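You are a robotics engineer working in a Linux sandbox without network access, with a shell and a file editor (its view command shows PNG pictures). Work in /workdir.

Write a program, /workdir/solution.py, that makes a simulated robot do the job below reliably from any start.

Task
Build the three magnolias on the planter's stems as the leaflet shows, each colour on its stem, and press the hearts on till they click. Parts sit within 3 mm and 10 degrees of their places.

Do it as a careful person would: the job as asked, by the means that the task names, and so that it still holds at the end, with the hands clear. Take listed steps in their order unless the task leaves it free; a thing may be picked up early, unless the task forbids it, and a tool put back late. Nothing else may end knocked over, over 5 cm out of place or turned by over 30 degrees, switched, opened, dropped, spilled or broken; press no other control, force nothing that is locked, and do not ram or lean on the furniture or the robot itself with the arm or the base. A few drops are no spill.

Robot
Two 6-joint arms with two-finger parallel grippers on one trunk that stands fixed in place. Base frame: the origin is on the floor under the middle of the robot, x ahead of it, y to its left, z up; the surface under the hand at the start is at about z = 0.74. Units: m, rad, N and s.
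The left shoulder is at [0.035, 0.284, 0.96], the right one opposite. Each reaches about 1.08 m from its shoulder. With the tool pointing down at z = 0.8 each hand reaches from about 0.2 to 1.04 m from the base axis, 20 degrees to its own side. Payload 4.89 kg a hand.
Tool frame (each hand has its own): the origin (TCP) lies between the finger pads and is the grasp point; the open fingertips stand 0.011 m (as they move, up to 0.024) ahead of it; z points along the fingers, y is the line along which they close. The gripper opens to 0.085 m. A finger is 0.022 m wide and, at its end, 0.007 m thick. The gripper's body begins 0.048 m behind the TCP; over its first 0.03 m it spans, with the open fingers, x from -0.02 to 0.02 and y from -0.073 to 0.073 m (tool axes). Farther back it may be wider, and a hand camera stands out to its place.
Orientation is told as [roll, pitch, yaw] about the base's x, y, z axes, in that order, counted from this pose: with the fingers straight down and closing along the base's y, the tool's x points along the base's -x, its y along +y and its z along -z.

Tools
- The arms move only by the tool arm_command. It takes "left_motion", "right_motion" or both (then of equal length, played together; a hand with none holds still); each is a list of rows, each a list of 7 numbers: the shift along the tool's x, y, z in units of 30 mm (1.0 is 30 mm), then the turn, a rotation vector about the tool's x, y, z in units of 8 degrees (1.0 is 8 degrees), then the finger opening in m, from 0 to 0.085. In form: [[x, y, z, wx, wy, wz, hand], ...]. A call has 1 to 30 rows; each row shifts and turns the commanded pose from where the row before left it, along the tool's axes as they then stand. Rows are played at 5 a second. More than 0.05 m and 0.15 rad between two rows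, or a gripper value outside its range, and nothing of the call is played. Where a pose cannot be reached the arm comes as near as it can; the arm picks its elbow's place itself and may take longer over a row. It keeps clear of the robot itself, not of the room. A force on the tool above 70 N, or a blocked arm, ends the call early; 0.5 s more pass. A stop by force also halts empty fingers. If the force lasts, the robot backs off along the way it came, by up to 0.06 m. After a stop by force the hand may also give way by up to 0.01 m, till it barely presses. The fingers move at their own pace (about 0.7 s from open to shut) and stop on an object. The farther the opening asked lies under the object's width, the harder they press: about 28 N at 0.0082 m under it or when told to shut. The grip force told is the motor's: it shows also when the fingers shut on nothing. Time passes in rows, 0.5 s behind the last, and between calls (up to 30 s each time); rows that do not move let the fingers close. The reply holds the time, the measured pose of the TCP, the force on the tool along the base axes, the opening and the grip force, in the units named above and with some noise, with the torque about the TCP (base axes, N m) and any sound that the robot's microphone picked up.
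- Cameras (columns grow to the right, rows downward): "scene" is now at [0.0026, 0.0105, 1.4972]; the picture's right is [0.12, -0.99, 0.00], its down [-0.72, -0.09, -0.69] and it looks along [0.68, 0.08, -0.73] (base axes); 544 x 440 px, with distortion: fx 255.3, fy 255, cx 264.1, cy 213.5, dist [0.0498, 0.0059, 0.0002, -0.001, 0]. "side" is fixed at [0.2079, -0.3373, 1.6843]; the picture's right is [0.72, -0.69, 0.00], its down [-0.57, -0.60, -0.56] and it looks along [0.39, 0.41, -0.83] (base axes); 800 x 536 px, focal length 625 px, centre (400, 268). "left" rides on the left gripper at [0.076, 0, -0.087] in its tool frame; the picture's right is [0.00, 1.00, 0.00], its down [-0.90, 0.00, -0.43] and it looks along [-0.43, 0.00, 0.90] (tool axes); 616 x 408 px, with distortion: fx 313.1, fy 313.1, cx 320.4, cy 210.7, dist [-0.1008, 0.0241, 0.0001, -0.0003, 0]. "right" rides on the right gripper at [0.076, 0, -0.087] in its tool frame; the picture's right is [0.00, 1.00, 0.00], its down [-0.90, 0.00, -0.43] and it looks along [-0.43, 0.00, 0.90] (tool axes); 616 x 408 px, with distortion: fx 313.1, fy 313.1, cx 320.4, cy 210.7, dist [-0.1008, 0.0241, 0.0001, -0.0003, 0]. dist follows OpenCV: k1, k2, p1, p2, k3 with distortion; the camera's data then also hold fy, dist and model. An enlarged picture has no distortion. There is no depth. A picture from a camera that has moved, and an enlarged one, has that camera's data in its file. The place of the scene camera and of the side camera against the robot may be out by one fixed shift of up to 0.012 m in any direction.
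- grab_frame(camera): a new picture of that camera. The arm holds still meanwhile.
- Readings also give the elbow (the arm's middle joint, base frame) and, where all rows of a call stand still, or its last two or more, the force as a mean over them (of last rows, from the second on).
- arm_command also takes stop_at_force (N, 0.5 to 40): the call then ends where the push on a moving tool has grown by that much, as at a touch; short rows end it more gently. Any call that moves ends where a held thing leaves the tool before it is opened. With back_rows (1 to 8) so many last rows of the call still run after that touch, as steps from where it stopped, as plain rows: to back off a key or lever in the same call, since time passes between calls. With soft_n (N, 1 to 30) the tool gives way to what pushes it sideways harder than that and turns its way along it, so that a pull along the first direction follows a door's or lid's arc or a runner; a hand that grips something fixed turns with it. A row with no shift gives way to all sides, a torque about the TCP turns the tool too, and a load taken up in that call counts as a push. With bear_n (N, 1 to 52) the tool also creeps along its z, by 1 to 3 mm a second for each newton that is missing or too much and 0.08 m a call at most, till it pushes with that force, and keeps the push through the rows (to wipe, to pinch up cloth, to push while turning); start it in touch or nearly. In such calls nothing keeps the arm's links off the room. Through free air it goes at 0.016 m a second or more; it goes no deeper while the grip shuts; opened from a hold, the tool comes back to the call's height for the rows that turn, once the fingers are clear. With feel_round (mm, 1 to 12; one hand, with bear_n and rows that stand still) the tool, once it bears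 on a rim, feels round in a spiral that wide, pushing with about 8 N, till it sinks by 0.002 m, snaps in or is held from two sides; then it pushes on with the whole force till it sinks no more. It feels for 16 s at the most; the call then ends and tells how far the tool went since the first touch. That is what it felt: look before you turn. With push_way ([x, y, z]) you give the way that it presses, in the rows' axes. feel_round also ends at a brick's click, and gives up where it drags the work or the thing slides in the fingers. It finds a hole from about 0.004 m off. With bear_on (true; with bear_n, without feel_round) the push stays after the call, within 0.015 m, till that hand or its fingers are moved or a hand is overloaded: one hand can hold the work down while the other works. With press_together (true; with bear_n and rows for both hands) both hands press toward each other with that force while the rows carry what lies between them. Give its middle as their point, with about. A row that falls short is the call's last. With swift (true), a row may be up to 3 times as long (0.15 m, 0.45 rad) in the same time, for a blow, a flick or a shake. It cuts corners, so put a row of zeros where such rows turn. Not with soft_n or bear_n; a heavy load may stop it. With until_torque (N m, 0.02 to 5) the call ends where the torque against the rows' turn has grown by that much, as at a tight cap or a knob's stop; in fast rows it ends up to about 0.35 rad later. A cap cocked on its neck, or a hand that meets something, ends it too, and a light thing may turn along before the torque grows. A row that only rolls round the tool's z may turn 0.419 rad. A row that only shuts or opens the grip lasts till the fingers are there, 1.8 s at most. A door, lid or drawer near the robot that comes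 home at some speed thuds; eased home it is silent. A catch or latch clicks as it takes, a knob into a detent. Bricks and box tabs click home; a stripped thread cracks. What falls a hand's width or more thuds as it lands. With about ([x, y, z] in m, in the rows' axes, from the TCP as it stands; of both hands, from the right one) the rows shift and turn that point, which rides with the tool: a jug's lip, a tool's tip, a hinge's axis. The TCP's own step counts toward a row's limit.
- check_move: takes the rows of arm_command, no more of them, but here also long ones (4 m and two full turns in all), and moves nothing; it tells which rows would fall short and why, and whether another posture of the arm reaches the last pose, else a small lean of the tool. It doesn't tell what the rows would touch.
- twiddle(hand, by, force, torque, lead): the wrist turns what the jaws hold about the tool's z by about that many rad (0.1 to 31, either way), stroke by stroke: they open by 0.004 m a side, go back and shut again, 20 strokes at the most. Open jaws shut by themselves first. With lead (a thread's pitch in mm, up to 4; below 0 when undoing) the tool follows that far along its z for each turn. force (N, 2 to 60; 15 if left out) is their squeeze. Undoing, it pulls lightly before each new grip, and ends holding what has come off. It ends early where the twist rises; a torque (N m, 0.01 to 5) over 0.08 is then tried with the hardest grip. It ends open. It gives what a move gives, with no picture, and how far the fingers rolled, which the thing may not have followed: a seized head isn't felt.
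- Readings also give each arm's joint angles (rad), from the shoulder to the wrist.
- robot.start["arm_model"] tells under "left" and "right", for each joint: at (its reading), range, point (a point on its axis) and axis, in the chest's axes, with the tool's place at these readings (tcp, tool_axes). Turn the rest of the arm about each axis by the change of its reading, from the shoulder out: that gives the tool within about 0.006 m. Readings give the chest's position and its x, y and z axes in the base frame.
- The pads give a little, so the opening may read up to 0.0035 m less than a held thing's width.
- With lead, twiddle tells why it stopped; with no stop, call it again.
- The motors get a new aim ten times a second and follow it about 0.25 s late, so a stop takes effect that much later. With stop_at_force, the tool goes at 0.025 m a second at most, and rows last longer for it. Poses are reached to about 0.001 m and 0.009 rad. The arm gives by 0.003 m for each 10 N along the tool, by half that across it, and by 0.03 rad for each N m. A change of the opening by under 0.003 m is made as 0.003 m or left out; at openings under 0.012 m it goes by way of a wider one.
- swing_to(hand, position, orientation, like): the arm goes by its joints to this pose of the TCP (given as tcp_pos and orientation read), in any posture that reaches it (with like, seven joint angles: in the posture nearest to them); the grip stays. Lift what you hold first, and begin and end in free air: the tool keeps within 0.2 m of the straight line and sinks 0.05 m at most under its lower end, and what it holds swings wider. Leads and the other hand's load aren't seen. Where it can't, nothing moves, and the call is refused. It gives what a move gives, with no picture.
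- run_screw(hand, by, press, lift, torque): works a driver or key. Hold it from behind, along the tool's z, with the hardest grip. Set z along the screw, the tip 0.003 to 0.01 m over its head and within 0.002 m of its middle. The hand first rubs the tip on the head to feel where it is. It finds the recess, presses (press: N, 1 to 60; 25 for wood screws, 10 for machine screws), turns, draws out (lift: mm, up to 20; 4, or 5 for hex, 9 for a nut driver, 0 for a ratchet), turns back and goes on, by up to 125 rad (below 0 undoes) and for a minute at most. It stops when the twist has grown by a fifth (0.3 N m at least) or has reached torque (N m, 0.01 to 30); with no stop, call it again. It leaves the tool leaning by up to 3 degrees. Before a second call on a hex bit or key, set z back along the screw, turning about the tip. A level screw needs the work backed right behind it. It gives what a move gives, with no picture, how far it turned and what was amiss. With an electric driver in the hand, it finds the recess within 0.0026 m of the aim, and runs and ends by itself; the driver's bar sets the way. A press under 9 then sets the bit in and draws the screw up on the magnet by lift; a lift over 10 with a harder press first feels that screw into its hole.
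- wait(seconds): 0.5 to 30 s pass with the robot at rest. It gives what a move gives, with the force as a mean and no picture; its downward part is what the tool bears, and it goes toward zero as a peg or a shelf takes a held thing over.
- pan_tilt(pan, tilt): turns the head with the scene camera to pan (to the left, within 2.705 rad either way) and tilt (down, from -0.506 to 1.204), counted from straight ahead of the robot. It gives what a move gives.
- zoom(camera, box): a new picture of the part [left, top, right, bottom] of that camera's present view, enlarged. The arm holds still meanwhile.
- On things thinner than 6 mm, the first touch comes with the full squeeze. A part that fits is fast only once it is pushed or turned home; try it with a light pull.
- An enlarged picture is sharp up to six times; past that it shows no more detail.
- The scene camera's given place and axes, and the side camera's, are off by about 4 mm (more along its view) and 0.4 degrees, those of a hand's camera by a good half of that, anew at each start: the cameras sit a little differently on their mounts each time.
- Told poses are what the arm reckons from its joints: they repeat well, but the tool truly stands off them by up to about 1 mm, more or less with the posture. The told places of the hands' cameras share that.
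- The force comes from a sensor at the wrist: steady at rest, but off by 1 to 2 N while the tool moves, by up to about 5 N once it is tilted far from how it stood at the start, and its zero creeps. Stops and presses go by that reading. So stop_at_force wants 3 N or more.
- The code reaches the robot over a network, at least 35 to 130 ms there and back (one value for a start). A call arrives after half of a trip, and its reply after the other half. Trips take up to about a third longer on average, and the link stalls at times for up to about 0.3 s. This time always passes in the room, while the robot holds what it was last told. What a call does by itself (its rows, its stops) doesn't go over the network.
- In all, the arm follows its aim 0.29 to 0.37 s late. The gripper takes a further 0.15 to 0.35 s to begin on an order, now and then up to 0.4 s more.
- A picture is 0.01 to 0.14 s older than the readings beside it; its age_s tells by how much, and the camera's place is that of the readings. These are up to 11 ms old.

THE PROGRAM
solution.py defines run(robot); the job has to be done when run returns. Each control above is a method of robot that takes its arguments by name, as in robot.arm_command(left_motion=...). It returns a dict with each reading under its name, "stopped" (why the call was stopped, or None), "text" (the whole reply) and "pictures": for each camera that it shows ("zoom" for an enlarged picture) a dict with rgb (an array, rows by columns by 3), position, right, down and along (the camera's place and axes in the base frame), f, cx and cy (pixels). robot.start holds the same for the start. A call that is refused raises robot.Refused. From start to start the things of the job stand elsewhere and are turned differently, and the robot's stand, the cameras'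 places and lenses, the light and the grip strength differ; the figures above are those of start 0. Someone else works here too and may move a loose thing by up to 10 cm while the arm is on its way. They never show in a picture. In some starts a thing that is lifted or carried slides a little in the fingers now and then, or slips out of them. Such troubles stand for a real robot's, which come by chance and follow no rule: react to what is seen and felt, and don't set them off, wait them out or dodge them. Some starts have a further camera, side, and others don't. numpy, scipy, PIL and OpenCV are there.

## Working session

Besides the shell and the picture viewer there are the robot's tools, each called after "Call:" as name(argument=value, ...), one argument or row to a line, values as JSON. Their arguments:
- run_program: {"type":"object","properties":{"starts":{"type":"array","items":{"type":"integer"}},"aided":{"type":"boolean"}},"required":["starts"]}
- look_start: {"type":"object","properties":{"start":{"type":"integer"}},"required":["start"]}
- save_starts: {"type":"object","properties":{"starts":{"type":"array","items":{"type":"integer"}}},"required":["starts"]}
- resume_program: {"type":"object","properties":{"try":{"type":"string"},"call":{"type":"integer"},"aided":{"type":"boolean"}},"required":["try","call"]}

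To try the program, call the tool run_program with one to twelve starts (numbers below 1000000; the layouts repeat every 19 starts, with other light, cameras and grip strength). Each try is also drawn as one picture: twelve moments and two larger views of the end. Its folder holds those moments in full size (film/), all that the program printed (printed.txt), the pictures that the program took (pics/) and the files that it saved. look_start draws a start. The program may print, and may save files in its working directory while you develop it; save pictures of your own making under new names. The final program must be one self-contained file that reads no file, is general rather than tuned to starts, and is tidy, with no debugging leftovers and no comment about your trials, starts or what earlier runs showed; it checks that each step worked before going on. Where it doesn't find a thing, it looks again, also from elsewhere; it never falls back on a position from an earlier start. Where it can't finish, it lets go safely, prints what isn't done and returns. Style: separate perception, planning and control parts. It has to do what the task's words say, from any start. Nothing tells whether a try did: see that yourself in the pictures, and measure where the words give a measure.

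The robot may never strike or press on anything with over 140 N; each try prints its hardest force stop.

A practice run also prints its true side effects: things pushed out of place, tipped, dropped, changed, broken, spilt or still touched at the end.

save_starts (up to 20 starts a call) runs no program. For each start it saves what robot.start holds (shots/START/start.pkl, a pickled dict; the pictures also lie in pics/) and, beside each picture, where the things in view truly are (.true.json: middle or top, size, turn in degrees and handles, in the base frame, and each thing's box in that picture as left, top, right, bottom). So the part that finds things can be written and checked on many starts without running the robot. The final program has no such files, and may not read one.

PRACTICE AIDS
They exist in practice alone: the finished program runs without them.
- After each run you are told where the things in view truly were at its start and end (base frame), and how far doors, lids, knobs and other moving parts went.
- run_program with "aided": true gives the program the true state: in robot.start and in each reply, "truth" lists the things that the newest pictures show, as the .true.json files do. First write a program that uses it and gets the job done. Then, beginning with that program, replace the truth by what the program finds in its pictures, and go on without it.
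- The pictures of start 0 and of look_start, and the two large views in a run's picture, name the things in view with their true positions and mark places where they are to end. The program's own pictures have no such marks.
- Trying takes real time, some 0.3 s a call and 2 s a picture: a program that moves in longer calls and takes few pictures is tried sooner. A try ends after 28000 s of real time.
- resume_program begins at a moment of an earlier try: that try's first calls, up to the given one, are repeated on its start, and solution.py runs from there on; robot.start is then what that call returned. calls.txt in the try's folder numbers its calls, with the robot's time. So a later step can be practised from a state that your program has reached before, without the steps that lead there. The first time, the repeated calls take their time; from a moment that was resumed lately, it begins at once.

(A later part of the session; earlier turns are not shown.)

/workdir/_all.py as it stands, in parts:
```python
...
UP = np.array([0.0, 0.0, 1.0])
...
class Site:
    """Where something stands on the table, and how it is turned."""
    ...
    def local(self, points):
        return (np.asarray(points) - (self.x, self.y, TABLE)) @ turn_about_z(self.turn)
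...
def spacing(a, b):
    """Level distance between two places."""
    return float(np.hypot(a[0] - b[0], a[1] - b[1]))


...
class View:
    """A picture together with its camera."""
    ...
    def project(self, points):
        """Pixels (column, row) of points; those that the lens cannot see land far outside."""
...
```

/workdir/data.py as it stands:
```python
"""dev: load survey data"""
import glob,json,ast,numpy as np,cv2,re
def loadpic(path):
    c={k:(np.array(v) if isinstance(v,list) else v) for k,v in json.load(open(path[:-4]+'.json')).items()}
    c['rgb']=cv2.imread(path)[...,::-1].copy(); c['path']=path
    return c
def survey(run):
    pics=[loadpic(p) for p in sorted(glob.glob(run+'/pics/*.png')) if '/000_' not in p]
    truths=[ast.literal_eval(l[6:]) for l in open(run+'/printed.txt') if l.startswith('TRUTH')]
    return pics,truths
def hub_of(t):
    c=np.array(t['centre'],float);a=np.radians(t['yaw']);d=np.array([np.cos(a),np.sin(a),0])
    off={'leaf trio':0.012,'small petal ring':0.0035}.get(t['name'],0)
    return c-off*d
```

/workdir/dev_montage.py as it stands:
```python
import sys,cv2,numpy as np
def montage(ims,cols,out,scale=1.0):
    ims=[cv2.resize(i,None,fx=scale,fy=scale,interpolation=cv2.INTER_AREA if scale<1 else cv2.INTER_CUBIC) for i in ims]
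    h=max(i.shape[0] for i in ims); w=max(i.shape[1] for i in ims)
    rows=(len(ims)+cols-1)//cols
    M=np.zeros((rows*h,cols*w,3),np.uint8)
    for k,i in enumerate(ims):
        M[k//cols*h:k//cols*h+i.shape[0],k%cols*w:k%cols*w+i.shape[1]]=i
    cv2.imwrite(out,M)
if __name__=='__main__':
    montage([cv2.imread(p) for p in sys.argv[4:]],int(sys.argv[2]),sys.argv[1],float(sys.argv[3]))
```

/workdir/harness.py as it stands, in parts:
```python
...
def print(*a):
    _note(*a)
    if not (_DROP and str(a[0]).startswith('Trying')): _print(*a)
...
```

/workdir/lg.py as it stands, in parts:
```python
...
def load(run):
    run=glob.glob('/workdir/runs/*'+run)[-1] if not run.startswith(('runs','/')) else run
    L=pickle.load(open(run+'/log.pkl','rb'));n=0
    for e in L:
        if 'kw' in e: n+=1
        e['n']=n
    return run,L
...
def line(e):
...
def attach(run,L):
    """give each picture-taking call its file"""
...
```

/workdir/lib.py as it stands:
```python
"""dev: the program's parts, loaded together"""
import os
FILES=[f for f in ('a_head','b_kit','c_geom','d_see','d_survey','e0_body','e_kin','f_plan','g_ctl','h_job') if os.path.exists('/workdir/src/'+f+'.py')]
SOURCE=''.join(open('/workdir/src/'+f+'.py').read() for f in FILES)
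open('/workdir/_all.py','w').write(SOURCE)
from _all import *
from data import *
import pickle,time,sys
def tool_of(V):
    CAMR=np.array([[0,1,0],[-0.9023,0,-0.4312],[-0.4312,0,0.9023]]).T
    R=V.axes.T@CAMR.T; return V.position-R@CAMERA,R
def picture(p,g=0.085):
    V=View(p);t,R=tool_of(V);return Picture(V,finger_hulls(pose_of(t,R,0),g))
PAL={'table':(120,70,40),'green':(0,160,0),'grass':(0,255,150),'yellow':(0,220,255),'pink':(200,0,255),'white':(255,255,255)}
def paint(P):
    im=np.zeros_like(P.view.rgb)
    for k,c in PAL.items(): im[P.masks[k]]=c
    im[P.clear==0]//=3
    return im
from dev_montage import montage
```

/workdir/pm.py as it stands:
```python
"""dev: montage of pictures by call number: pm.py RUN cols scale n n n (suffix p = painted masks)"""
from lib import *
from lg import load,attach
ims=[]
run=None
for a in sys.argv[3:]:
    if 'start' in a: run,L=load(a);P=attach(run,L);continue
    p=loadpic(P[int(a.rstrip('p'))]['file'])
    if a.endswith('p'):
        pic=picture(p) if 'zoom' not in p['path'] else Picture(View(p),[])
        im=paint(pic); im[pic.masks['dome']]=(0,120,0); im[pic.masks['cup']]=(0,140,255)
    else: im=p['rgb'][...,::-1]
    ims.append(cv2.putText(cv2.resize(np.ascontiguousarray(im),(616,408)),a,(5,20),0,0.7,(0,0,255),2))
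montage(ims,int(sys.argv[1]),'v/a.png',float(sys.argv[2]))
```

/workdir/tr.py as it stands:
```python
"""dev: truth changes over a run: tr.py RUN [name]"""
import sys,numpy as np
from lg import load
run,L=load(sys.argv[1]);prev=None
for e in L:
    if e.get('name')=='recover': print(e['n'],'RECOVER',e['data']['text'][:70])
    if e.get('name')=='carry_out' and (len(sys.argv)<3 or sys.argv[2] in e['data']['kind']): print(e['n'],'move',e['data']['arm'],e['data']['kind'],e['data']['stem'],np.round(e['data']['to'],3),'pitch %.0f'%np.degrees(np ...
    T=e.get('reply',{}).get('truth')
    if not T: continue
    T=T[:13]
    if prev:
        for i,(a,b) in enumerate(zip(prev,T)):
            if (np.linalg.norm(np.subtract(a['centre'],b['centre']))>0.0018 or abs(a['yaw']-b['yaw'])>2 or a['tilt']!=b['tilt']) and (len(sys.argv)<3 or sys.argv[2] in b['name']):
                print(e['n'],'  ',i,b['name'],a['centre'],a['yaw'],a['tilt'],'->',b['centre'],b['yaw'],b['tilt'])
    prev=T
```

Call:
run_program(
  starts=[51,52,53,54,55,56,58,59],
  aided=true,
)

```text
start 51: the program ran to its end; ended at 950 s after 559 calls; force stops 0; side effects: none; picture: runs/014_start51/film.png
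truly, at the start (base frame, m): mirrored planter middle [0.726, 0.21, 0.847], turned -95.0 degrees; leaf trio middle [0.574, 0.568, 0.746], turned -123.0 degrees; large petal ring middle [0.531, -0.276, 0.751], turned -29.0 degrees; small petal ring middle [0.53, 0.254, 0.754], turned -72.0 degrees; leaf trio middle [0.83, -0.092, 0.746], turned -44.0 degrees; large petal ring middle [0.543, 0.421, 0.751], turned 1.0 degrees; small petal ring middle [0.804, -0.258, 0.754], turned -174.0 degrees; leaf trio middle [0.768, 0.451, 0.746], turned -11.0 degrees; large petal ring middle [0.733, 0.703, 0.751], turned -6.0 degrees; small petal ring middle [0.591, -0.011, 0.754], turned -29.0 degrees; flower heart middle [0.814, 0.101, 0.748], turned -124.0 degrees; flower heart middle [0.63, 0.155, 0.748], turned -152.0 degrees; flower heart middle [0.678, -0.187, 0.748], turned 93.0 degrees
truly, at the end (base frame, m): mirrored planter middle [0.726, 0.21, 0.847], turned -95.0 degrees; leaf trio middle [0.574, 0.568, 0.746], turned -123.0 degrees; large petal ring middle [0.736, 0.335, 0.863], turned 26.0 degrees; small petal ring middle [0.738, 0.332, 0.878], turned -63.0 degrees; leaf trio middle [0.677, 0.023, 0.746], turned 0.0 degrees; large petal ring middle [0.543, 0.421, 0.751], turned 1.0 degrees; small petal ring middle [0.804, -0.258, 0.754], turned -174.0 degrees; leaf trio middle [0.742, 0.324, 0.846], turned -64.0 degrees; large petal ring middle [0.733, 0.703, 0.751], turned -6.0 degrees; small petal ring middle [0.591, -0.011, 0.754], turned -29.0 degrees; flower heart middle [0.854, 0.19, 0.748], turned -29.0 degrees; flower heart middle [0.63, 0.155, 0.748], turned -152.0 degrees; flower heart middle [0.678, -0.187, 0.748], turned 93.0 degrees
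Not done: leaf trio of the white flower, leaf trio of the yellow flower, large petal ring of the white flower, large petal ring of the yellow flower, small petal ring of the white flower, small petal ring of the yellow flower, heart of the pink flower, heart of the white flower, heart of the yellow flower.

start 52: the program ran to its end; ended at 1439 s after 854 calls; force stops 0; side effects: none; picture: runs/014_start52/film.png
truly, at the start (base frame, m): mirrored planter middle [0.887, 0.084, 0.847], turned -94.0 degrees; leaf trio middle [0.715, 0.492, 0.746], turned -119.0 degrees; large petal ring middle [0.699, -0.222, 0.751], turned -64.0 degrees; small petal ring middle [0.757, 0.143, 0.754], turned 30.0 degrees; leaf trio middle [0.917, -0.155, 0.746], turned -17.0 degrees; large petal ring middle [0.771, 0.353, 0.751], turned -12.0 degrees; small petal ring middle [1.018, -0.331, 0.754], turned 139.0 degrees; leaf trio middle [0.948, 0.367, 0.746], turned 17.0 degrees; large petal ring middle [0.91, 0.533, 0.751], turned -41.0 degrees; small petal ring middle [0.719, -0.081, 0.754], turned -144.0 degrees; flower heart middle [0.675, 0.17, 0.748], turned -81.0 degrees; flower heart middle [0.978, 0.205, 0.748], turned -73.0 degrees; flower heart middle [0.8, -0.099, 0.748], turned -9.0 degrees
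truly, at the end (base frame, m): mirrored planter middle [0.887, 0.084, 0.847], turned -94.0 degrees; leaf trio middle [0.715, 0.492, 0.746], turned -119.0 degrees; large petal ring middle [0.699, -0.222, 0.751], turned -64.0 degrees; small petal ring middle [0.757, 0.143, 0.754], turned 30.0 degrees; leaf trio middle [0.883, -0.052, 0.876], turned -64.0 degrees; large petal ring middle [0.771, 0.353, 0.751], turned -12.0 degrees; small petal ring middle [1.018, -0.331, 0.754], turned 139.0 degrees; leaf trio middle [0.914, 0.288, 0.747], turned -87.0 degrees; large petal ring middle [0.91, 0.533, 0.751], turned -41.0 degrees; small petal ring middle [0.719, -0.081, 0.754], turned -144.0 degrees; flower heart middle [0.675, 0.17, 0.748], turned -81.0 degrees; flower heart middle [0.686, 0.042, 0.748], turned 137.0 degrees; flower heart middle [0.8, -0.099, 0.748], turned -9.0 degrees
Not done: leaf trio of the pink flower, leaf trio of the white flower, large petal ring of the pink flower, large petal ring of the white flower, large petal ring of the yellow flower, small petal ring of the pink flower, small petal ring of the white flower, small petal ring of the yellow flower, heart of the pink flower, heart of the white flower, heart of the yellow flower.

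start 53: the program ran to its end; ended at 628 s after 387 calls; force stops 0; side effects: none; picture: runs/014_start53/film.png
truly, at the start (base frame, m): mirrored planter middle [0.895, 0.102, 0.847], turned -89.0 degrees; leaf trio middle [0.688, 0.411, 0.746], turned -68.0 degrees; large petal ring middle [0.664, -0.27, 0.751], turned 69.0 degrees; small petal ring middle [0.72, 0.116, 0.754], turned 32.0 degrees; leaf trio middle [0.834, -0.214, 0.746], turned -19.0 degrees; large petal ring middle [0.638, 0.235, 0.751], turned -5.0 degrees; small petal ring middle [0.914, -0.334, 0.754], turned -98.0 degrees; leaf trio middle [0.912, 0.383, 0.746], turned -19.0 degrees; large petal ring middle [0.88, 0.528, 0.751], turned 157.0 degrees; small petal ring middle [0.642, -0.036, 0.754], turned 125.0 degrees; flower heart middle [0.756, -0.066, 0.748], turned -72.0 degrees; flower heart middle [0.808, 0.227, 0.748], turned 33.0 degrees; flower heart middle [0.752, -0.022, 0.748], turned -89.0 degrees
truly, at the end (base frame, m): mirrored planter middle [0.895, 0.102, 0.847], turned -89.0 degrees; leaf trio middle [0.688, 0.411, 0.746], turned -68.0 degrees; large petal ring middle [0.753, 0.031, 0.753], turned 86.0 degrees; small petal ring middle [0.72, 0.116, 0.754], turned 32.0 degrees; leaf trio middle [0.826, 0.131, 0.771], turned 4.0 degrees; large petal ring middle [0.638, 0.235, 0.751], turned -5.0 degrees; small petal ring middle [0.914, -0.334, 0.754], turned -98.0 degrees; leaf trio middle [0.9, 0.217, 0.846], turned -59.0 degrees; large petal ring middle [0.88, 0.528, 0.751], turned 157.0 degrees; small petal ring middle [0.642, -0.036, 0.754], turned 125.0 degrees; flower heart middle [0.756, -0.066, 0.748], turned -72.0 degrees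; flower heart middle [0.808, 0.227, 0.748], turned 33.0 degrees; flower heart middle [0.753, -0.022, 0.748], turned 0.0 degrees
Not done: leaf trio of the white flower, leaf trio of the yellow flower, large petal ring of the pink flower, large petal ring of the white flower, large petal ring of the yellow flower, small petal ring of the pink flower, small petal ring of the white flower, small petal ring of the yellow flower, heart of the pink flower, heart of the white flower, heart of the yellow flower.

start 54: the program ran to its end; ended at 1001 s after 618 calls; force stops 0; side effects: none; picture: runs/014_start54/film.png
truly, at the start (base frame, m): mirrored planter middle [0.727, 0.159, 0.847], turned -83.0 degrees; leaf trio middle [0.622, 0.543, 0.746], turned -102.0 degrees; large petal ring middle [0.533, -0.215, 0.751], turned -2.0 degrees; small petal ring middle [0.57, 0.217, 0.754], turned 10.0 degrees; leaf trio middle [0.679, -0.079, 0.746], turned -87.0 degrees; large petal ring middle [0.568, 0.373, 0.751], turned 78.0 degrees; small petal ring middle [0.697, -0.208, 0.754], turned 29.0 degrees; leaf trio middle [0.72, 0.403, 0.746], turned 6.0 degrees; large petal ring middle [0.769, 0.565, 0.751], turned -160.0 degrees; small petal ring middle [0.664, -0.336, 0.754], turned -110.0 degrees; flower heart middle [0.561, -0.095, 0.748], turned 61.0 degrees; flower heart middle [0.463, -0.101, 0.748], turned -71.0 degrees; flower heart middle [0.43, -0.055, 0.748], turned 8.0 degrees; magnolia leaflet middle [0.939, 0.227, 0.873], turned -82.0 degrees
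truly, at the end (base frame, m): mirrored planter middle [0.728, 0.159, 0.847], turned -83.0 degrees; leaf trio middle [0.73, 0.034, 0.876], turned -176.0 degrees; large petal ring middle [0.714, 0.283, 0.863], turned 98.0 degrees; small petal ring middle [0.715, 0.282, 0.878], turned -55.0 degrees; leaf trio middle [0.723, 0.148, 0.916], turned -114.0 degrees; large petal ring middle [0.728, 0.159, 0.933], turned 107.0 degrees; small petal ring middle [0.727, 0.161, 0.948], turned 101.0 degrees; leaf trio middle [0.721, 0.273, 0.846], turned -54.0 degrees; large petal ring middle [0.742, 0.035, 0.893], turned 116.0 degrees; small petal ring middle [0.742, 0.032, 0.908], turned -108.0 degrees; flower heart middle [0.713, 0.283, 0.887], turned -132.0 degrees; flower heart middle [0.728, 0.159, 0.957], turned 21.0 degrees; flower heart middle [0.742, 0.035, 0.917], turned -113.0 degrees
All three magnolias are built.

start 55: the program ran to its end; ended at 1966 s after 1049 calls; force stops 0; side effects: magnolia heart on the floor; picture: runs/014_start55/film.png
truly, at the start (base frame, m): mirrored planter middle [0.814, 0.108, 0.847], turned -84.0 degrees; leaf trio middle [0.608, 0.49, 0.746], turned -87.0 degrees; large petal ring middle [0.595, -0.358, 0.751], turned 32.0 degrees; small petal ring middle [0.604, 0.09, 0.754], turned 75.0 degrees; leaf trio middle [0.786, -0.204, 0.746], turned -51.0 degrees; large petal ring middle [0.635, 0.347, 0.751], turned -13.0 degrees; small petal ring middle [0.743, -0.369, 0.754], turned -32.0 degrees; leaf trio middle [0.824, 0.362, 0.746], turned -41.0 degrees; large petal ring middle [0.825, 0.541, 0.751], turned 73.0 degrees; small petal ring middle [0.592, -0.099, 0.754], turned -21.0 degrees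; flower heart middle [0.532, 0.225, 0.748], turned 55.0 degrees; flower heart middle [0.73, 0.123, 0.748], turned -106.0 degrees; flower heart middle [0.678, -0.194, 0.748], turned -34.0 degrees
truly, at the end (base frame, m): mirrored planter middle [0.814, 0.108, 0.847], turned -84.0 degrees; leaf trio middle [0.815, -0.018, 0.876], turned -173.0 degrees; large petal ring middle [0.8, 0.232, 0.863], turned 38.0 degrees; small petal ring middle [0.731, 0.251, 0.761], turned 85.0 degrees; leaf trio middle [0.826, 0.109, 0.916], turned 6.0 degrees; large petal ring middle [0.813, 0.108, 0.934], turned -17.0 degrees; small petal ring middle [0.792, 0.104, 0.956], turned 58.0 degrees; leaf trio middle [0.807, 0.222, 0.846], turned -54.0 degrees; large petal ring middle [0.827, -0.016, 0.893], turned -2.0 degrees; small petal ring middle [0.829, -0.017, 0.909], turned -31.0 degrees; flower heart middle [0.827, -0.016, 0.917], turned 107.0 degrees; flower heart middle [0.36, -0.177, 0.008], turned 120.0 degrees; flower heart middle [0.81, -0.03, 0.908], turned -160.0 degrees
Not done: small petal ring of the pink flower, small petal ring of the white flower, heart of the pink flower, heart of the white flower.

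start 56: the program ran to its end; ended at 1005 s after 523 calls; force stops 0; side effects: none; picture: runs/014_start56/film.png
truly, at the start (base frame, m): mirrored planter middle [0.683, 0.197, 0.847], turned -90.0 degrees; leaf trio middle [0.503, 0.573, 0.746], turned -110.0 degrees; large petal ring middle [0.491, -0.211, 0.751], turned -24.0 degrees; small petal ring middle [0.514, 0.225, 0.754], turned 126.0 degrees; leaf trio middle [0.748, -0.089, 0.746], turned -28.0 degrees; large petal ring middle [0.5, 0.426, 0.751], turned 40.0 degrees; small petal ring middle [0.788, -0.284, 0.754], turned -133.0 degrees; leaf trio middle [0.711, 0.45, 0.746], turned 5.0 degrees; large petal ring middle [0.671, 0.596, 0.751], turned -25.0 degrees; small petal ring middle [0.491, -0.073, 0.754], turned 62.0 degrees; flower heart middle [0.777, 0.242, 0.748], turned -137.0 degrees; flower heart middle [0.426, 0.169, 0.748], turned 121.0 degrees; flower heart middle [0.479, 0.096, 0.748], turned -117.0 degrees; magnolia leaflet middle [0.919, 0.273, 0.873], turned -93.0 degrees
truly, at the end (base frame, m): mirrored planter middle [0.683, 0.197, 0.847], turned -90.0 degrees; leaf trio middle [0.67, 0.072, 0.876], turned 180.0 degrees; large petal ring middle [0.617, 0.359, 0.771], turned 105.0 degrees; small petal ring middle [0.514, 0.225, 0.754], turned 126.0 degrees; leaf trio middle [0.695, 0.198, 0.916], turned 1.0 degrees; large petal ring middle [0.683, 0.197, 0.933], turned 40.0 degrees; small petal ring middle [0.682, 0.195, 0.948], turned -123.0 degrees; leaf trio middle [0.69, 0.312, 0.846], turned -54.0 degrees; large petal ring middle [0.682, 0.072, 0.893], turned -68.0 degrees; small petal ring middle [0.682, 0.074, 0.908], turned 103.0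 degrees; flower heart middle [0.683, 0.072, 0.917], turned 107.0 degrees; flower heart middle [0.426, 0.169, 0.748], turned 121.0 degrees; flower heart middle [0.683, 0.197, 0.957], turned -32.0 degrees
Not done: large petal ring of the pink flower, small petal ring of the pink flower, heart of the pink flower.

start 58: the program ran to its end; ended at 1456 s after 782 calls; force stops 0; side effects: none; picture: runs/014_start58/film.png
truly, at the start (base frame, m): mirrored planter middle [0.848, 0.165, 0.847], turned -95.0 degrees; leaf trio middle [0.649, 0.558, 0.746], turned -73.0 degrees; large petal ring middle [0.622, -0.283, 0.751], turned -108.0 degrees; small petal ring middle [0.674, 0.234, 0.754], turned 62.0 degrees; leaf trio middle [0.752, -0.082, 0.746], turned -38.0 degrees; large petal ring middle [0.67, 0.377, 0.751], turned -50.0 degrees; small petal ring middle [0.768, -0.307, 0.754], turned -124.0 degrees; leaf trio middle [0.842, 0.438, 0.746], turned 25.0 degrees; large petal ring middle [0.839, 0.598, 0.751], turned 160.0 degrees; small petal ring middle [0.613, -0.141, 0.754], turned -78.0 degrees; flower heart middle [0.6, -0.066, 0.748], turned 4.0 degrees; flower heart middle [0.762, 0.04, 0.748], turned 11.0 degrees; flower heart middle [0.759, 0.161, 0.748], turned -153.0 degrees
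truly, at the end (base frame, m): mirrored planter middle [0.848, 0.165, 0.847], turned -95.0 degrees; leaf trio middle [0.826, 0.041, 0.876], turned 175.0 degrees; large petal ring middle [0.858, 0.289, 0.863], turned -35.0 degrees; small petal ring middle [0.856, 0.291, 0.878], turned 151.0 degrees; leaf trio middle [0.86, 0.164, 0.916], turned -5.0 degrees; large petal ring middle [0.848, 0.165, 0.934], turned -86.0 degrees; small petal ring middle [0.818, 0.171, 0.947], turned -51.0 degrees; leaf trio middle [0.865, 0.299, 0.846], turned 56.0 degrees; large petal ring middle [0.838, 0.04, 0.893], turned 105.0 degrees; small petal ring middle [0.839, 0.038, 0.908], turned -46.0 degrees; flower heart middle [0.838, 0.04, 0.917], turned -79.0 degrees; flower heart middle [0.858, 0.289, 0.887], turned -112.0 degrees; flower heart middle [0.608, 0.115, 0.751], turned 102.0 degrees
Not done: small petal ring of the white flower, heart of the white flower.

start 59: the program ran to its end; ended at 1232 s after 754 calls; force stops 0; side effects: none; picture: runs/014_start59/film.png
truly, at the start (base frame, m): mirrored planter middle [0.82, 0.263, 0.847], turned -88.0 degrees; leaf trio middle [0.633, 0.635, 0.746], turned -84.0 degrees; large petal ring middle [0.646, -0.131, 0.751], turned -23.0 degrees; small petal ring middle [0.583, 0.25, 0.754], turned 65.0 degrees; leaf trio middle [0.81, -0.035, 0.746], turned -58.0 degrees; large petal ring middle [0.619, 0.491, 0.751], turned 15.0 degrees; small petal ring middle [0.786, -0.187, 0.754], turned -143.0 degrees; leaf trio middle [0.913, 0.514, 0.746], turned -33.0 degrees; large petal ring middle [0.77, 0.646, 0.751], turned 86.0 degrees; small petal ring middle [0.666, 0.049, 0.754], turned 102.0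 degrees; flower heart middle [0.56, 0.349, 0.748], turned 126.0 degrees; flower heart middle [0.661, 0.388, 0.748], turned 174.0 degrees; flower heart middle [0.628, -0.026, 0.748], turned -115.0 degrees
truly, at the end (base frame, m): mirrored planter middle [0.82, 0.261, 0.847], turned -88.0 degrees; leaf trio middle [0.633, 0.635, 0.746], turned -84.0 degrees; large petal ring middle [0.646, -0.131, 0.751], turned -23.0 degrees; small petal ring middle [0.583, 0.25, 0.754], turned 65.0 degrees; leaf trio middle [0.831, 0.127, 0.876], turned -57.0 degrees; large petal ring middle [0.619, 0.491, 0.751], turned 15.0 degrees; small petal ring middle [0.786, -0.187, 0.754], turned -143.0 degrees; leaf trio middle [0.809, 0.478, 0.746], turned -56.0 degrees; large petal ring middle [0.825, 0.137, 0.893], turned 52.0 degrees; small petal ring middle [0.824, 0.139, 0.908], turned 103.0 degrees; flower heart middle [0.56, 0.349, 0.748], turned 126.0 degrees; flower heart middle [0.661, 0.388, 0.748], turned 174.0 degrees; flower heart middle [0.825, 0.137, 0.917], turned -157.0 degrees
Not done: leaf trio of the pink flower, leaf trio of the white flower, large petal ring of the pink flower, large petal ring of the white flower, small petal ring of the pink flower, small petal ring of the white flower, heart of the pink flower, heart of the white flower.
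```

```bash
cd /workdir && cat > drops.py <<'E'
"""dev: outcomes of test drops"""
from lib import *
from lg import load
import glob
def drops(pats):
  for run in sorted(sum((glob.glob('/workdir/runs/'+a) for a in pats),[])):
    run,L=load(run);prev=None
    for i,e in enumerate(L):
        if e.get('name')=='carry_out': co=e['data']
        if e.get('name')=='grasp':
            T0=next(x for x in L[i::-1] if 'reply' in x)['reply']['truth'][:13]
            idx=1+int(np.argmin([spacing(t['centre'],co['foot']) for t in T0[1:]]))
        if e['kind']=='note' and e['text'].startswith('DROP'):
            after=[x for x in L[i:] if 'reply' in x][:4]
            t=after[-1]['reply']['truth'][idx];p=T0[0];site=Site(*p['centre'][:2],np.radians(p['yaw']))
            tcp=after[0]['reply'][co['arm']+'_tcp_pos']
            yield run,e['n'],e['text'],co,idx,t,site,np.array(tcp)
if __name__=='__main__':
  for run,n,text,co,idx,t,site,tcp in drops(sys.argv[1:]):
    print(run[-7:],n,text[5:],t['name'][:5] if idx<10 else 'heart',idx,'stem',co['stem'],'from z %.2f'%tcp[2],'dist %.2f'%spacing(tcp,t['centre']),'local',site.local(t['centre']).round(3),'tilt',t['tilt'])
E
python drops.py '014*'
```

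```text
start51 42 3/10 heart 10 stem None from z 0.85 dist 0.22 local [0.009 0.129 0.008] tilt 90
start51 94 5/15 leaf  4 stem 1 from z 1.05 dist 0.04 local [ 0.216 -0.021  0.016] tilt 30
start51 174 8/18 leaf  4 stem 1 from z 1.01 dist 0.10 local [ 0.19  -0.03   0.006] tilt 180
start52 61 11/12 leaf  7 stem 0 from z 0.93 dist 0.08 local [-0.205  0.013  0.008] tilt 174
start53 85 8/14 leaf  4 stem 1 from z 1.04 dist 0.02 local [-0.03  -0.068  0.031] tilt 40
start53 326 7/17 large 2 stem 0 from z 0.91 dist 0.10 local [ 0.069 -0.143  0.013] tilt 5
start54 91 1/19 leaf  1 stem 2 from z 0.90 dist 0.07 local [-0.332 -0.062  0.006] tilt 0
start54 188 4/13 large 5 stem 1 from z 1.00 dist 0.03 local [-0.124 -0.185  0.018] tilt 22
start54 306 8/15 small 6 stem 1 from z 1.01 dist 0.10 local [ 0.199 -0.004  0.015] tilt 5
start54 354 5/12 small 6 stem 1 from z 1.06 dist 0.02 local [-0.025 -0.086  0.014] tilt 0
start54 495 0/14 heart 11 stem 1 from z 0.89 dist 0.08 local [ 0.228 -0.247  0.011] tilt 0
start54 544 10/14 heart 12 stem None from z 0.81 dist 0.04 local [ 0.173 -0.331  0.008] tilt 90
start54 568 8/18 heart 12 stem None from z 0.81 dist 0.03 local [ 0.182 -0.318  0.008] tilt 90
start55 67 2/18 leaf  4 stem 1 from z 1.02 dist 0.03 local [ 0.289 -0.08   0.006] tilt 0
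start55 120 11/18 leaf  1 stem 2 from z 1.05 dist 0.03 local [ 0.051 -0.086  0.006] tilt 0
start55 146 1/3 leaf  1 stem None from z 0.82 dist 0.01 local [ 0.103 -0.156  0.006] tilt 0
start55 273 6/10 small 3 stem 0 from z 0.93 dist 0.07 local [-0.151 -0.067  0.023] tilt 38
start55 614 10/12 small 6 stem 1 from z 1.00 dist 0.02 local [ 0.002 -0.022  0.217] tilt 34
start55 707 2/4 heart 11 stem None from z 0.81 dist 0.07 local [ 0.019 -0.215  0.008] tilt 90
start55 763 2/11 heart 12 stem 2 from z 0.98 dist 0.06 local [ 0.19  -0.155  0.011] tilt 0
start55 806 8/10 heart 12 stem 2 from z 0.96 dist 0.02 local [ 0.135 -0.016  0.166] tilt 79
start55 980 13/17 heart 10 stem None from z 0.81 dist 0.04 local [-0.008 -0.186  0.008] tilt 90
start56 42 11/30 heart 10 stem None from z 0.97 dist 0.16 local [0.237 0.12  0.008] tilt 90
start56 112 10/18 leaf  1 stem 2 from z 1.05 dist 0.05 local [ 0.039 -0.094  0.006] tilt 0
start56 137 7/17 leaf  1 stem None from z 0.88 dist 0.03 local [ 0.187 -0.097  0.006] tilt 0
start56 190 18/22 large 2 stem 0 from z 0.94 dist 0.08 local [-0.162 -0.066  0.032] tilt 46
start56 287 1/20 large 8 stem 2 from z 0.91 dist 0.10 local [-0.346 -0.019  0.011] tilt 0
start56 420 6/12 heart 12 stem 1 from z 1.04 dist 0.02 local [-0.032 -0.07   0.011] tilt 0
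start58 62 2/8 leaf  7 stem 0 from z 0.93 dist 0.02 local [-0.153 -0.076  0.006] tilt 0
start58 92 0/7 leaf  7 stem 0 from z 0.89 dist 0.01 local [-0.154 -0.076  0.006] tilt 0
start58 248 2/20 large 8 stem 2 from z 0.91 dist 0.08 local [-0.319 -0.052  0.011] tilt 0
start58 313 3/9 small 3 stem 0 from z 0.98 dist 0.01 local [-0.14  -0.075  0.014] tilt 0
start58 354 2/11 small 3 stem 0 from z 0.90 dist 0.07 local [-0.01  -0.149  0.014] tilt 0
start58 420 9/12 small 6 stem 1 from z 1.00 dist 0.03 local [-0.004 -0.033  0.206] tilt 16
start58 511 7/24 heart 12 stem None from z 0.81 dist 0.05 local [ 0.019 -0.178  0.008] tilt 90
start58 576 1/17 heart 12 stem None from z 0.81 dist 0.02 local [ 0.071 -0.235  0.011] tilt 180
start58 655 6/20 heart 10 stem None from z 0.81 dist 0.05 local [ 0.215 -0.24   0.008] tilt 90
start58 682 7/9 heart 10 stem None from z 0.81 dist 0.03 local [ 0.232 -0.237  0.008] tilt 90
start58 707 18/20 heart 10 stem None from z 0.81 dist 0.01 local [ 0.228 -0.194  0.008] tilt 90
start58 732 5/17 heart 10 stem None from z 0.81 dist 0.07 local [ 0.178 -0.154  0.008] tilt 90
start59 46 6/10 leaf  7 stem 0 from z 0.94 dist 0.07 local [-0.189  0.018  0.006] tilt 0
start59 78 9/15 leaf  7 stem 0 from z 0.92 dist 0.07 local [-0.207 -0.003  0.006] tilt 180
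start59 487 3/12 leaf  4 stem 2 from z 0.97 dist 0.05 local [ 0.295 -0.019  0.006] tilt 0
start59 518 2/12 leaf  4 stem 2 from z 0.97 dist 0.01 local [ 0.295 -0.018  0.006] tilt 0
start59 613 8/17 heart 12 stem None from z 0.81 dist 0.04 local [ 0.216 -0.219  0.008] tilt 90
start59 637 6/9 heart 12 stem None from z 0.81 dist 0.02 local [ 0.207 -0.219  0.008] tilt 90
start59 662 14/17 heart 12 stem None from z 0.81 dist 0.06 local [ 0.128 -0.219  0.008] tilt 90
start59 688 21/22 heart 12 stem None from z 0.81 dist 0.02 local [ 0.124 -0.226  0.011] tilt 0
start59 717 3/11 heart 12 stem 2 from z 1.01 dist 0.06 local [ 0.105 -0.134  0.011] tilt 0
```

```bash
cd /workdir && python - <<'E'
from lg import *
import glob
for run in sorted(glob.glob('/workdir/runs/01[0-3]*')):
    try: run,L=load(run)
    except Exception as e: continue
    for i,e in enumerate(L):
        if e.get('name')=='recover' and ('left the' in e['data']['text']):
            print(run[-11:])
            j=max(k for k in range(i) if L[k].get('name')=='grasp' or 'grasp' in L[k].get('stack',[]))
            for x in L[j-3:i]:
                if 'kw' in x: print('   ',line(x)[:150])
E
python pm.py 3 0.8 014_start53 $(python - <<'E'
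from lg import *
run,L=load('014_start53')
print(*[e['n'] for e in L if e['kind']=='grab_frame' and 85<e['n']<101][:6])
E
)
```

```text
011_start33
    148 t=250 grasp.lower.play l12 [0.7706, 0.3525, 0.7709] F[0.0, 0.0, 0.2] g0.0207
    149 t=252 grasp.set_fingers.play l2 [0.7706, 0.3525, 0.7709] F[-0.1, -0.3, 0.2] g0.0148
    150 t=253 grasp.rise.play l4 [0.7708, 0.3528, 0.8155] F[-0.1, 0.7, -1.2] g0.0148
    151 t=254 move_alone.travel.play l14 [0.743, 0.2756, 0.8902] F[0.0, 0.7, -1.1] g0.0000 STOP:stopped in row 3 (left hand): the held thing left the tool
012_start38
    43 t=66 grasp.lower.play l12 [0.7849, 0.401, 0.7699] F[-0.1, -0.1, -0.2] g0.0212
    44 t=68 grasp.set_fingers.play l2 [0.7849, 0.4011, 0.7699] F[-0.3, -0.1, -0.1] g0.0148
    45 t=70 grasp.rise.play l4 [0.7853, 0.4014, 0.8141] F[-0.5, 0.0, 0.1] g0.0148
    46 t=71 move_alone.travel.play l11 [0.7339, 0.4031, 0.9164] F[-0.5, 0.2, 0.1] g0.0000 STOP:stopped in row 3 (left hand): the held thing left the tool;
012_start38
    150 t=230 grasp.lower.play l12 [0.5959, -0.3042, 0.7696] F[-0.5, -0.4, 0.3] g0.0212
    151 t=232 grasp.set_fingers.play l2 [0.5959, -0.3041, 0.7697] F[-0.3, -0.6, 0.2] g0.0148
    152 t=233 grasp.rise.play l4 [0.5954, -0.304, 0.8136] F[-0.6, -0.5, -0.1] g0.0000 STOP:stopped in row 4 (left hand): the held thing left the tool; the
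012_start38
    371 t=580 grasp.lower.play r12 [0.5238, 0.0896, 0.7665] F[-1.5, 0.4, 0.6] g0.0244
    372 t=582 grasp.set_fingers.play r2 [0.5238, 0.0896, 0.7665] F[-1.4, 0.4, 0.6] g0.0156
    373 t=583 grasp.rise.play r4 [0.5237, 0.0898, 0.8116] F[-1.5, 0.6, -0.1] g0.0156
    374 t=588 move_alone.travel.play r20 [0.5201, 0.1158, 0.8073] F[0.6, -3.0, 1.6] g0.0000 STOP:stopped in row 20 (right hand): the held thing left the t
013_start48
    129 t=219 grasp.lower.play l12 [0.6972, 0.4458, 0.7697] F[-0.6, 0.6, 0.0] g0.0213
    130 t=220 grasp.set_fingers.play l2 [0.6972, 0.4458, 0.7697] F[-0.7, 0.3, -0.4] g0.0148
    131 t=222 grasp.rise.play l4 [0.6968, 0.4456, 0.8144] F[-0.9, 1.0, -0.3] g0.0148
    132 t=224 move_alone.travel.play l11 [0.7555, 0.2973, 0.9517] F[-0.7, -0.1, -0.9] g0.0000 STOP:stopped in row 5 (left hand): the held thing left the t
013_start48
    321 t=555 grasp.lower.play l12 [0.6601, 0.0889, 0.7657] F[-1.6, -2.9, -1.3] g0.0239
    322 t=556 grasp.set_fingers.play l2 [0.6601, 0.0889, 0.7657] F[-1.8, -3.0, -0.9] g0.0156
    323 t=558 grasp.rise.play l4 [0.66, 0.0894, 0.811] F[-1.9, -2.6, -0.6] g0.0156
    324 t=560 move_alone.travel.play l17 [0.6378, 0.1067, 0.8116] F[0.0, 0.2, -1.0] g0.0000 STOP:stopped in row 10 (left hand): the held thing left the to
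```

View /workdir/v/a.png

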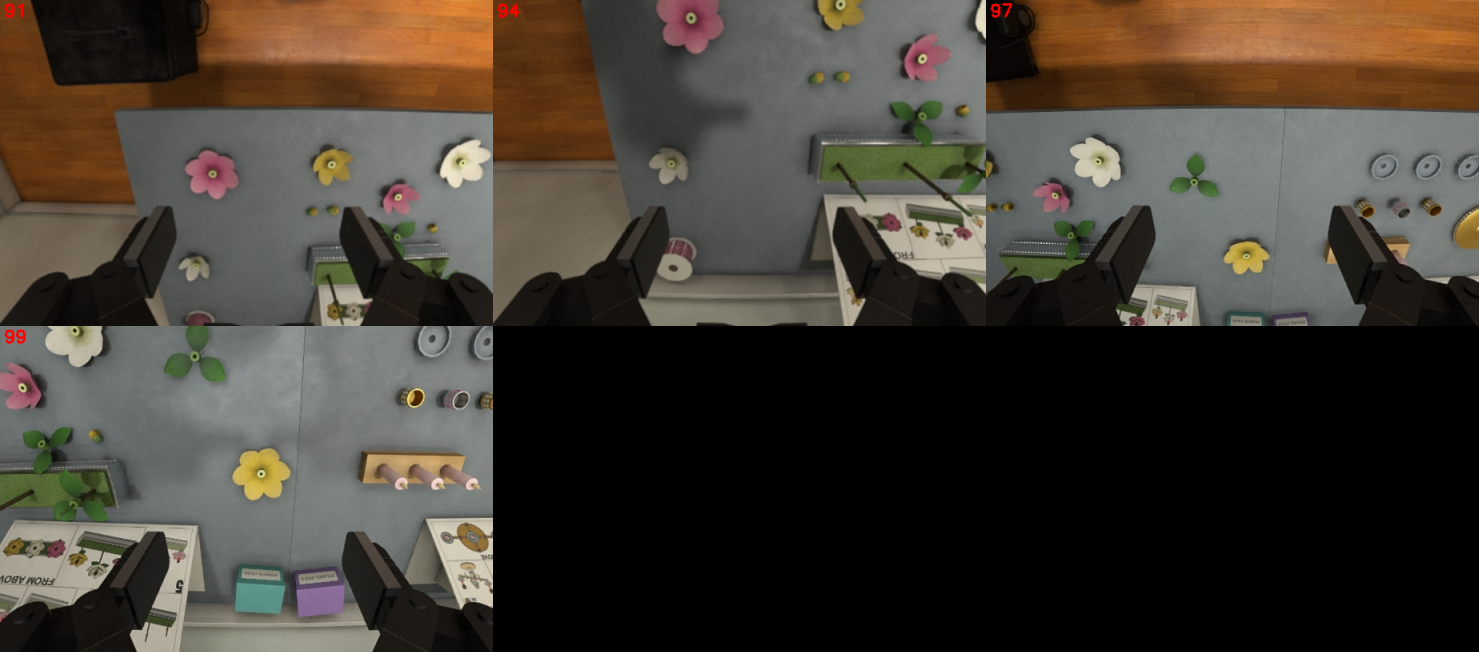

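```bash
cd /workdir && python - <<'E'
from lib import *
from lg import load,attach
ims=[]
for r in ('013_start44','013_start45','013_start47','013_start49'):
    run,L=load(r);P=attach(run,L);seen=set()
    for i,e in enumerate(L):
        if e.get('name')=='carry_out': co=e['data']
        if e['kind']=='grab_frame' and 'carry_out' in e['stack'] and 'look_at' in e['stack'] and co['kind']!='heart':
            key=(co['colour'],co['kind'] if co['colour']=='white' else 0)
            if key in seen: continue
            seen.add(key)
            p=loadpic(e['file']);V=View(p);c=V.project(co['foot']+UP*0.012).astype(int)
            im=cv2.getRectSubPix(np.ascontiguousarray(p['rgb'][...,::-1]),(200,200),tuple(map(float,c)))
            ims.append((r,key,im))
ims.sort(key=lambda a:(a[0],str(a[1])))
montage([a[2] for a in ims],5,'v/a.png',1.2)
E
```

```text
(no output)
```

View /workdir/v/a.png

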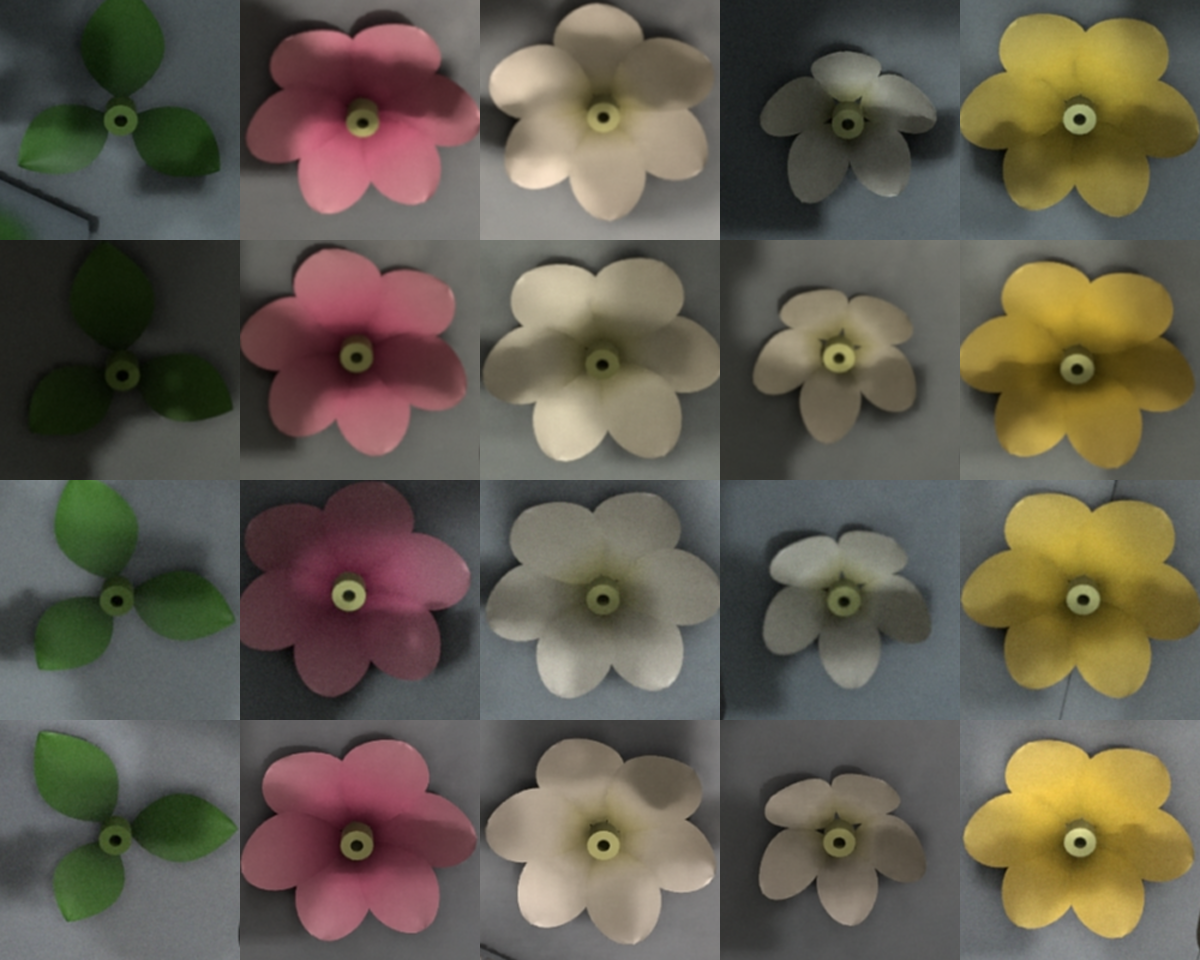

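```bash
cd /workdir && python tr.py 014_start55 heart | sed -n '/^70[0-9]/,$p' | cut -c1-150 | head -40; echo; python tr.py 014_start51 heart | cut -c1-150 | head -20;  python lg.py 014_start51 -s | grep -A3 "take_stock" | tail -8 | cut -c1-200
```

```text
705    11 flower heart [0.73, 0.123, 0.748] -106.0 90 -> [0.73, 0.121, 0.748] -152.0 91
706    11 flower heart [0.73, 0.121, 0.748] -152.0 91 -> [0.73, 0.121, 0.792] -150.0 91
707    11 flower heart [0.73, 0.121, 0.792] -150.0 91 -> [0.602, 0.067, 0.748] 163.0 90
708 RECOVER the left arm was stopped: the held thing left the tool (test)
738 move right heart None [ 0.61 -0.14  0.74] pitch 52
745    12 flower heart [0.678, -0.194, 0.748] -34.0 90 -> [0.678, -0.194, 0.748] -54.0 90
746    12 flower heart [0.678, -0.194, 0.748] -54.0 90 -> [0.678, -0.194, 0.793] -62.0 90
747    12 flower heart [0.678, -0.194, 0.793] -62.0 90 -> [0.61, -0.141, 0.798] -154.0 1
748    12 flower heart [0.61, -0.141, 0.798] -154.0 1 -> [0.611, -0.14, 0.752] -154.0 1
750    12 flower heart [0.611, -0.14, 0.752] -154.0 1 -> [0.611, -0.14, 0.751] -154.0 0
751 move right heart 2 [ 0.826 -0.018  0.906] pitch 0
762    12 flower heart [0.611, -0.14, 0.751] -154.0 0 -> [0.611, -0.14, 0.796] -154.0 0
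763    12 flower heart [0.611, -0.14, 0.796] -154.0 0 -> [0.68, -0.097, 0.751] -165.0 0
764 RECOVER the right arm was stopped: the held thing left the tool (test)
793 move right heart 2 [ 0.826 -0.02   0.906] pitch 0
805    12 flower heart [0.68, -0.097, 0.751] -165.0 0 -> [0.68, -0.097, 0.796] -165.0 0
806    12 flower heart [0.68, -0.097, 0.796] -165.0 0 -> [0.812, -0.028, 0.906] 133.0 79
812 RECOVER the heart is not on its stem
839 move left heart None [0.6  0.05 0.74] pitch 38
846    11 flower heart [0.602, 0.068, 0.748] 164.0 90 -> [0.602, 0.068, 0.793] 164.0 90
847    11 flower heart [0.602, 0.068, 0.793] 164.0 90 -> [0.599, 0.05, 0.797] -147.0 0
848    11 flower heart [0.599, 0.05, 0.797] -147.0 0 -> [0.599, 0.05, 0.754] -147.0 0
850    11 flower heart [0.599, 0.05, 0.754] -147.0 0 -> [0.599, 0.05, 0.751] -147.0 0
851 move right heart 2 [ 0.826 -0.019  0.906] pitch 0
867    11 flower heart [0.599, 0.05, 0.751] -147.0 0 -> [0.599, 0.049, 0.796] -147.0 0
868    11 flower heart [0.599, 0.049, 0.796] -147.0 0 -> [0.826, -0.016, 0.945] -158.0 0
869    11 flower heart [0.826, -0.016, 0.945] -158.0 0 -> [0.827, -0.016, 0.929] -158.0 0
870    11 flower heart [0.827, -0.016, 0.929] -158.0 0 -> [0.827, -0.016, 0.921] -158.0 1
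870    12 flower heart [0.812, -0.028, 0.906] 133.0 79 -> [0.812, -0.029, 0.906] 146.0 72
871    11 flower heart [0.827, -0.016, 0.921] -158.0 1 -> [0.828, -0.015, 0.92] -158.0 4
871    12 flower heart [0.812, -0.029, 0.906] 146.0 72 -> [0.812, -0.029, 0.907] 158.0 67
871 RECOVER the heart did not click
872    11 flower heart [0.828, -0.015, 0.92] -158.0 4 -> [0.827, -0.016, 0.957] -158.0 5
872    12 flower heart [0.812, -0.029, 0.907] 158.0 67 -> [0.809, -0.032, 0.907] 165.0 77
873    11 flower heart [0.827, -0.016, 0.957] -158.0 5 -> [0.602, 0.051, 0.798] -147.0 5
874    11 flower heart [0.602, 0.051, 0.798] -147.0 5 -> [0.601, 0.051, 0.752] -147.0 5
876    11 flower heart [0.601, 0.051, 0.752] -147.0 5 -> [0.601, 0.051, 0.751] -147.0 0
877 move right heart 2 [ 0.826 -0.016  0.906] pitch 0
888    11 flower heart [0.6, 0.052, 0.751] -147.0 0 -> [0.6, 0.052, 0.795] -147.0 0
889    11 flower heart [0.6, 0.052, 0.795] -147.0 0 -> [0.476, -0.149, 0.762] -56.0 97

33 move left heart None [ 0.67  -0.094  0.748] pitch 7
40    10 flower heart [0.814, 0.101, 0.748] -124.0 90 -> [0.814, 0.102, 0.748] -119.0 91
41    10 flower heart [0.814, 0.102, 0.748] -119.0 91 -> [0.814, 0.101, 0.793] -118.0 91
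42    10 flower heart [0.814, 0.101, 0.793] -118.0 91 -> [0.856, 0.189, 0.748] -29.0 90
43    10 flower heart [0.856, 0.189, 0.748] -29.0 90 -> [0.854, 0.19, 0.748] -29.0 90
43 RECOVER the left arm was stopped: the held thing left the tool (test)
95 RECOVER the left arm was stopped: the held thing left the tool (test)
129 RECOVER the fingers met something over the leaf trio
147 RECOVER the fingers met something over the leaf trio
175 RECOVER the left arm was stopped: the held thing left the tool (test)
200 RECOVER the fingers met something over the leaf trio
210 RECOVER the fingers met something over the leaf trio
234 RECOVER the fingers met something over the leaf trio
244 RECOVER the fingers met something over the leaf trio
254 RECOVER the fingers met something over the leaf trio
278 RECOVER the fingers met something over the leaf trio
288 RECOVER the fingers met something over the leaf trio
298 RECOVER the fingers met something over the leaf trio
323 RECOVER the fingers met something over the leaf trio
333 RECOVER the fingers met something over the leaf trio
     *carry_out arm=right stem=2 to=[0.7165 0.0846 0.87  ] pick=[ 0.667   0.0236  0.769   0.     -0.      1.4521] put=[ 0.7165  0.0846  0.899   0.     -0.      0.3182] kind=leaf trio colour=green foot
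     *locate_pin place=[0.7162 0.0858 0.914 ] edges=2.722 guess=[0.7165 0.0846 0.914 ]
     *locate_pin place=[0.7164 0.0859 0.914 ] edges=2.835 guess=[0.7165 0.0846 0.914 ]
--
     *take_stock planter=[ 0.7264  0.2093 -1.6498] leaflet=[ 0.8805  0.2881 -1.6842] parts=list11
     *carry_out arm=right stem=2 to=[0.7165 0.0847 0.87  ] pick=[ 0.6664  0.0243  0.769   0.     -0.      1.4576] put=[ 0.7165  0.0847  0.899   0.     -0.      0.3183] kind=leaf trio colour=green foot
     *locate_pin place=[0.7161 0.0859 0.914 ] edges=2.709 guess=[0.7165 0.0847 0.914 ]
     *locate_pin place=[0.7163 0.0858 0.914 ] edges=2.87 guess=[0.7165 0.0847 0.914 ]
```

```bash
cd /workdir && python lg.py 014_start55 880 892 | cut -c1-210; python tr.py 014_start55 heart | sed -n '/^889/,$p' | head -5;  python pm.py 2 1 014_start55 $(python - <<'E'
from lg import *
run,L=load('014_start55')
print(*[e['n'] for e in L if e['kind'] in('grab_frame','zoom') and 811<e['n']<882 and 'survey' not in e['stack'] and 'look_at' not in e['stack']][:2], '014_start51')
run,L=load('014_start51')
print(*[e['n'] for e in L if e['kind'] in('grab_frame',) and 43<e['n']<62][1:5:3])
E
)
```

```text
880 t=1625 move_alone.travel.play r3 [0.8343, -0.04, 0.9843] F[0.1, 1.0, 0.4] g0.0853
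881 t=0 carry_out.measure_pin.close_up
     *locate_hub place=[ 0.8265 -0.0162  0.906 ] edges=2.132 guess=[ 0.8261 -0.016   0.906 ]
     *locate_pin place=[ 0.826  -0.0159  0.914 ] edges=2.063 guess=[ 0.8265 -0.0162  0.914 ]
     *locate_hub place=[ 0.8268 -0.016   0.906 ] edges=2.408 guess=[ 0.8261 -0.016   0.906 ]
     *locate_pin place=[ 0.8266 -0.0162  0.914 ] edges=2.318 guess=[ 0.8268 -0.016   0.914 ]
     *meeting_point tip=[ 0.8266 -0.0161  0.9141] miss=0.0001583
882 t=1628 move_alone.travel.play r10 [0.6004, 0.0508, 0.8209] F[0.2, -0.3, 0.5] g0.0853
883 t=0 g.look_at.shot
884 t=0 g.look_at.close_up
     *look_at ok=True kind=heart colour=heart foot=[0.6    0.0509 0.74  ] axes=z[-0.  0.  1.]x107 match=0.9133
885 t=1631 move_alone.travel.play r2 [0.6005, 0.0517, 0.8141] F[-0.6, 0.4, 1.0] g0.0245
886 t=1634 grasp.lower.play r12 [0.5998, 0.0517, 0.7692] F[0.0, 0.3, 0.0] g0.0245
887 t=1635 grasp.set_fingers.play r2 [0.5998, 0.0517, 0.7693] F[0.0, 0.6, 0.4] g0.0160
888 t=1637 grasp.rise.play r4 [0.5998, 0.0515, 0.814] F[-0.6, 0.1, -0.7] g0.0160
     *grasp foot=[ 0.0002 -0.      0.0293] axes=z[ 0.  0. -1.]x103
889 t=1639 move_alone.travel.play r12 [0.774, -0.0435, 1.0015] F[-1.0, -0.3, 1.6] g0.0000 STOP:stopped in row 9 (right hand): the held thing left the tool; the comma <heard: thud>
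     *recover text=the right arm was stopped: stopped in row 9 (right hand): the held thing left the tool; the commanded pose is now the measured one
     !Trying again: the right arm was stopped: stopped in row 9 (right hand): the held thing left the tool; the commanded pose is now the measured one.
890 t=1641 unload.set_fingers.play r2 [0.7743, -0.0434, 1.0013] F[-0.5, 0.3, 0.7] g0.0241 <heard: thud, thud>
891 t=1642 unload.rise.play r2 [0.7743, -0.0432, 1.0213] F[0.2, 0.4, 0.0] g0.0241
892 t=1644 move_alone.travel.play r8 [0.5201, -0.1807, 1.0997] F[0.3, 0.1, 0.7] g0.0853
889    11 flower heart [0.6, 0.052, 0.795] -147.0 0 -> [0.476, -0.149, 0.762] -56.0 97
889 RECOVER the right arm was stopped: stopped in row 9 (right hand): the held thi
890    11 flower heart [0.476, -0.149, 0.762] -56.0 97 -> [0.36, -0.177, 0.008] 120.0 90
918 move left heart None [0.57 0.18 0.74] pitch 52
924    10 flower heart [0.532, 0.225, 0.748] 55.0 90 -> [0.532, 0.225, 0.748] 140.0 90
```

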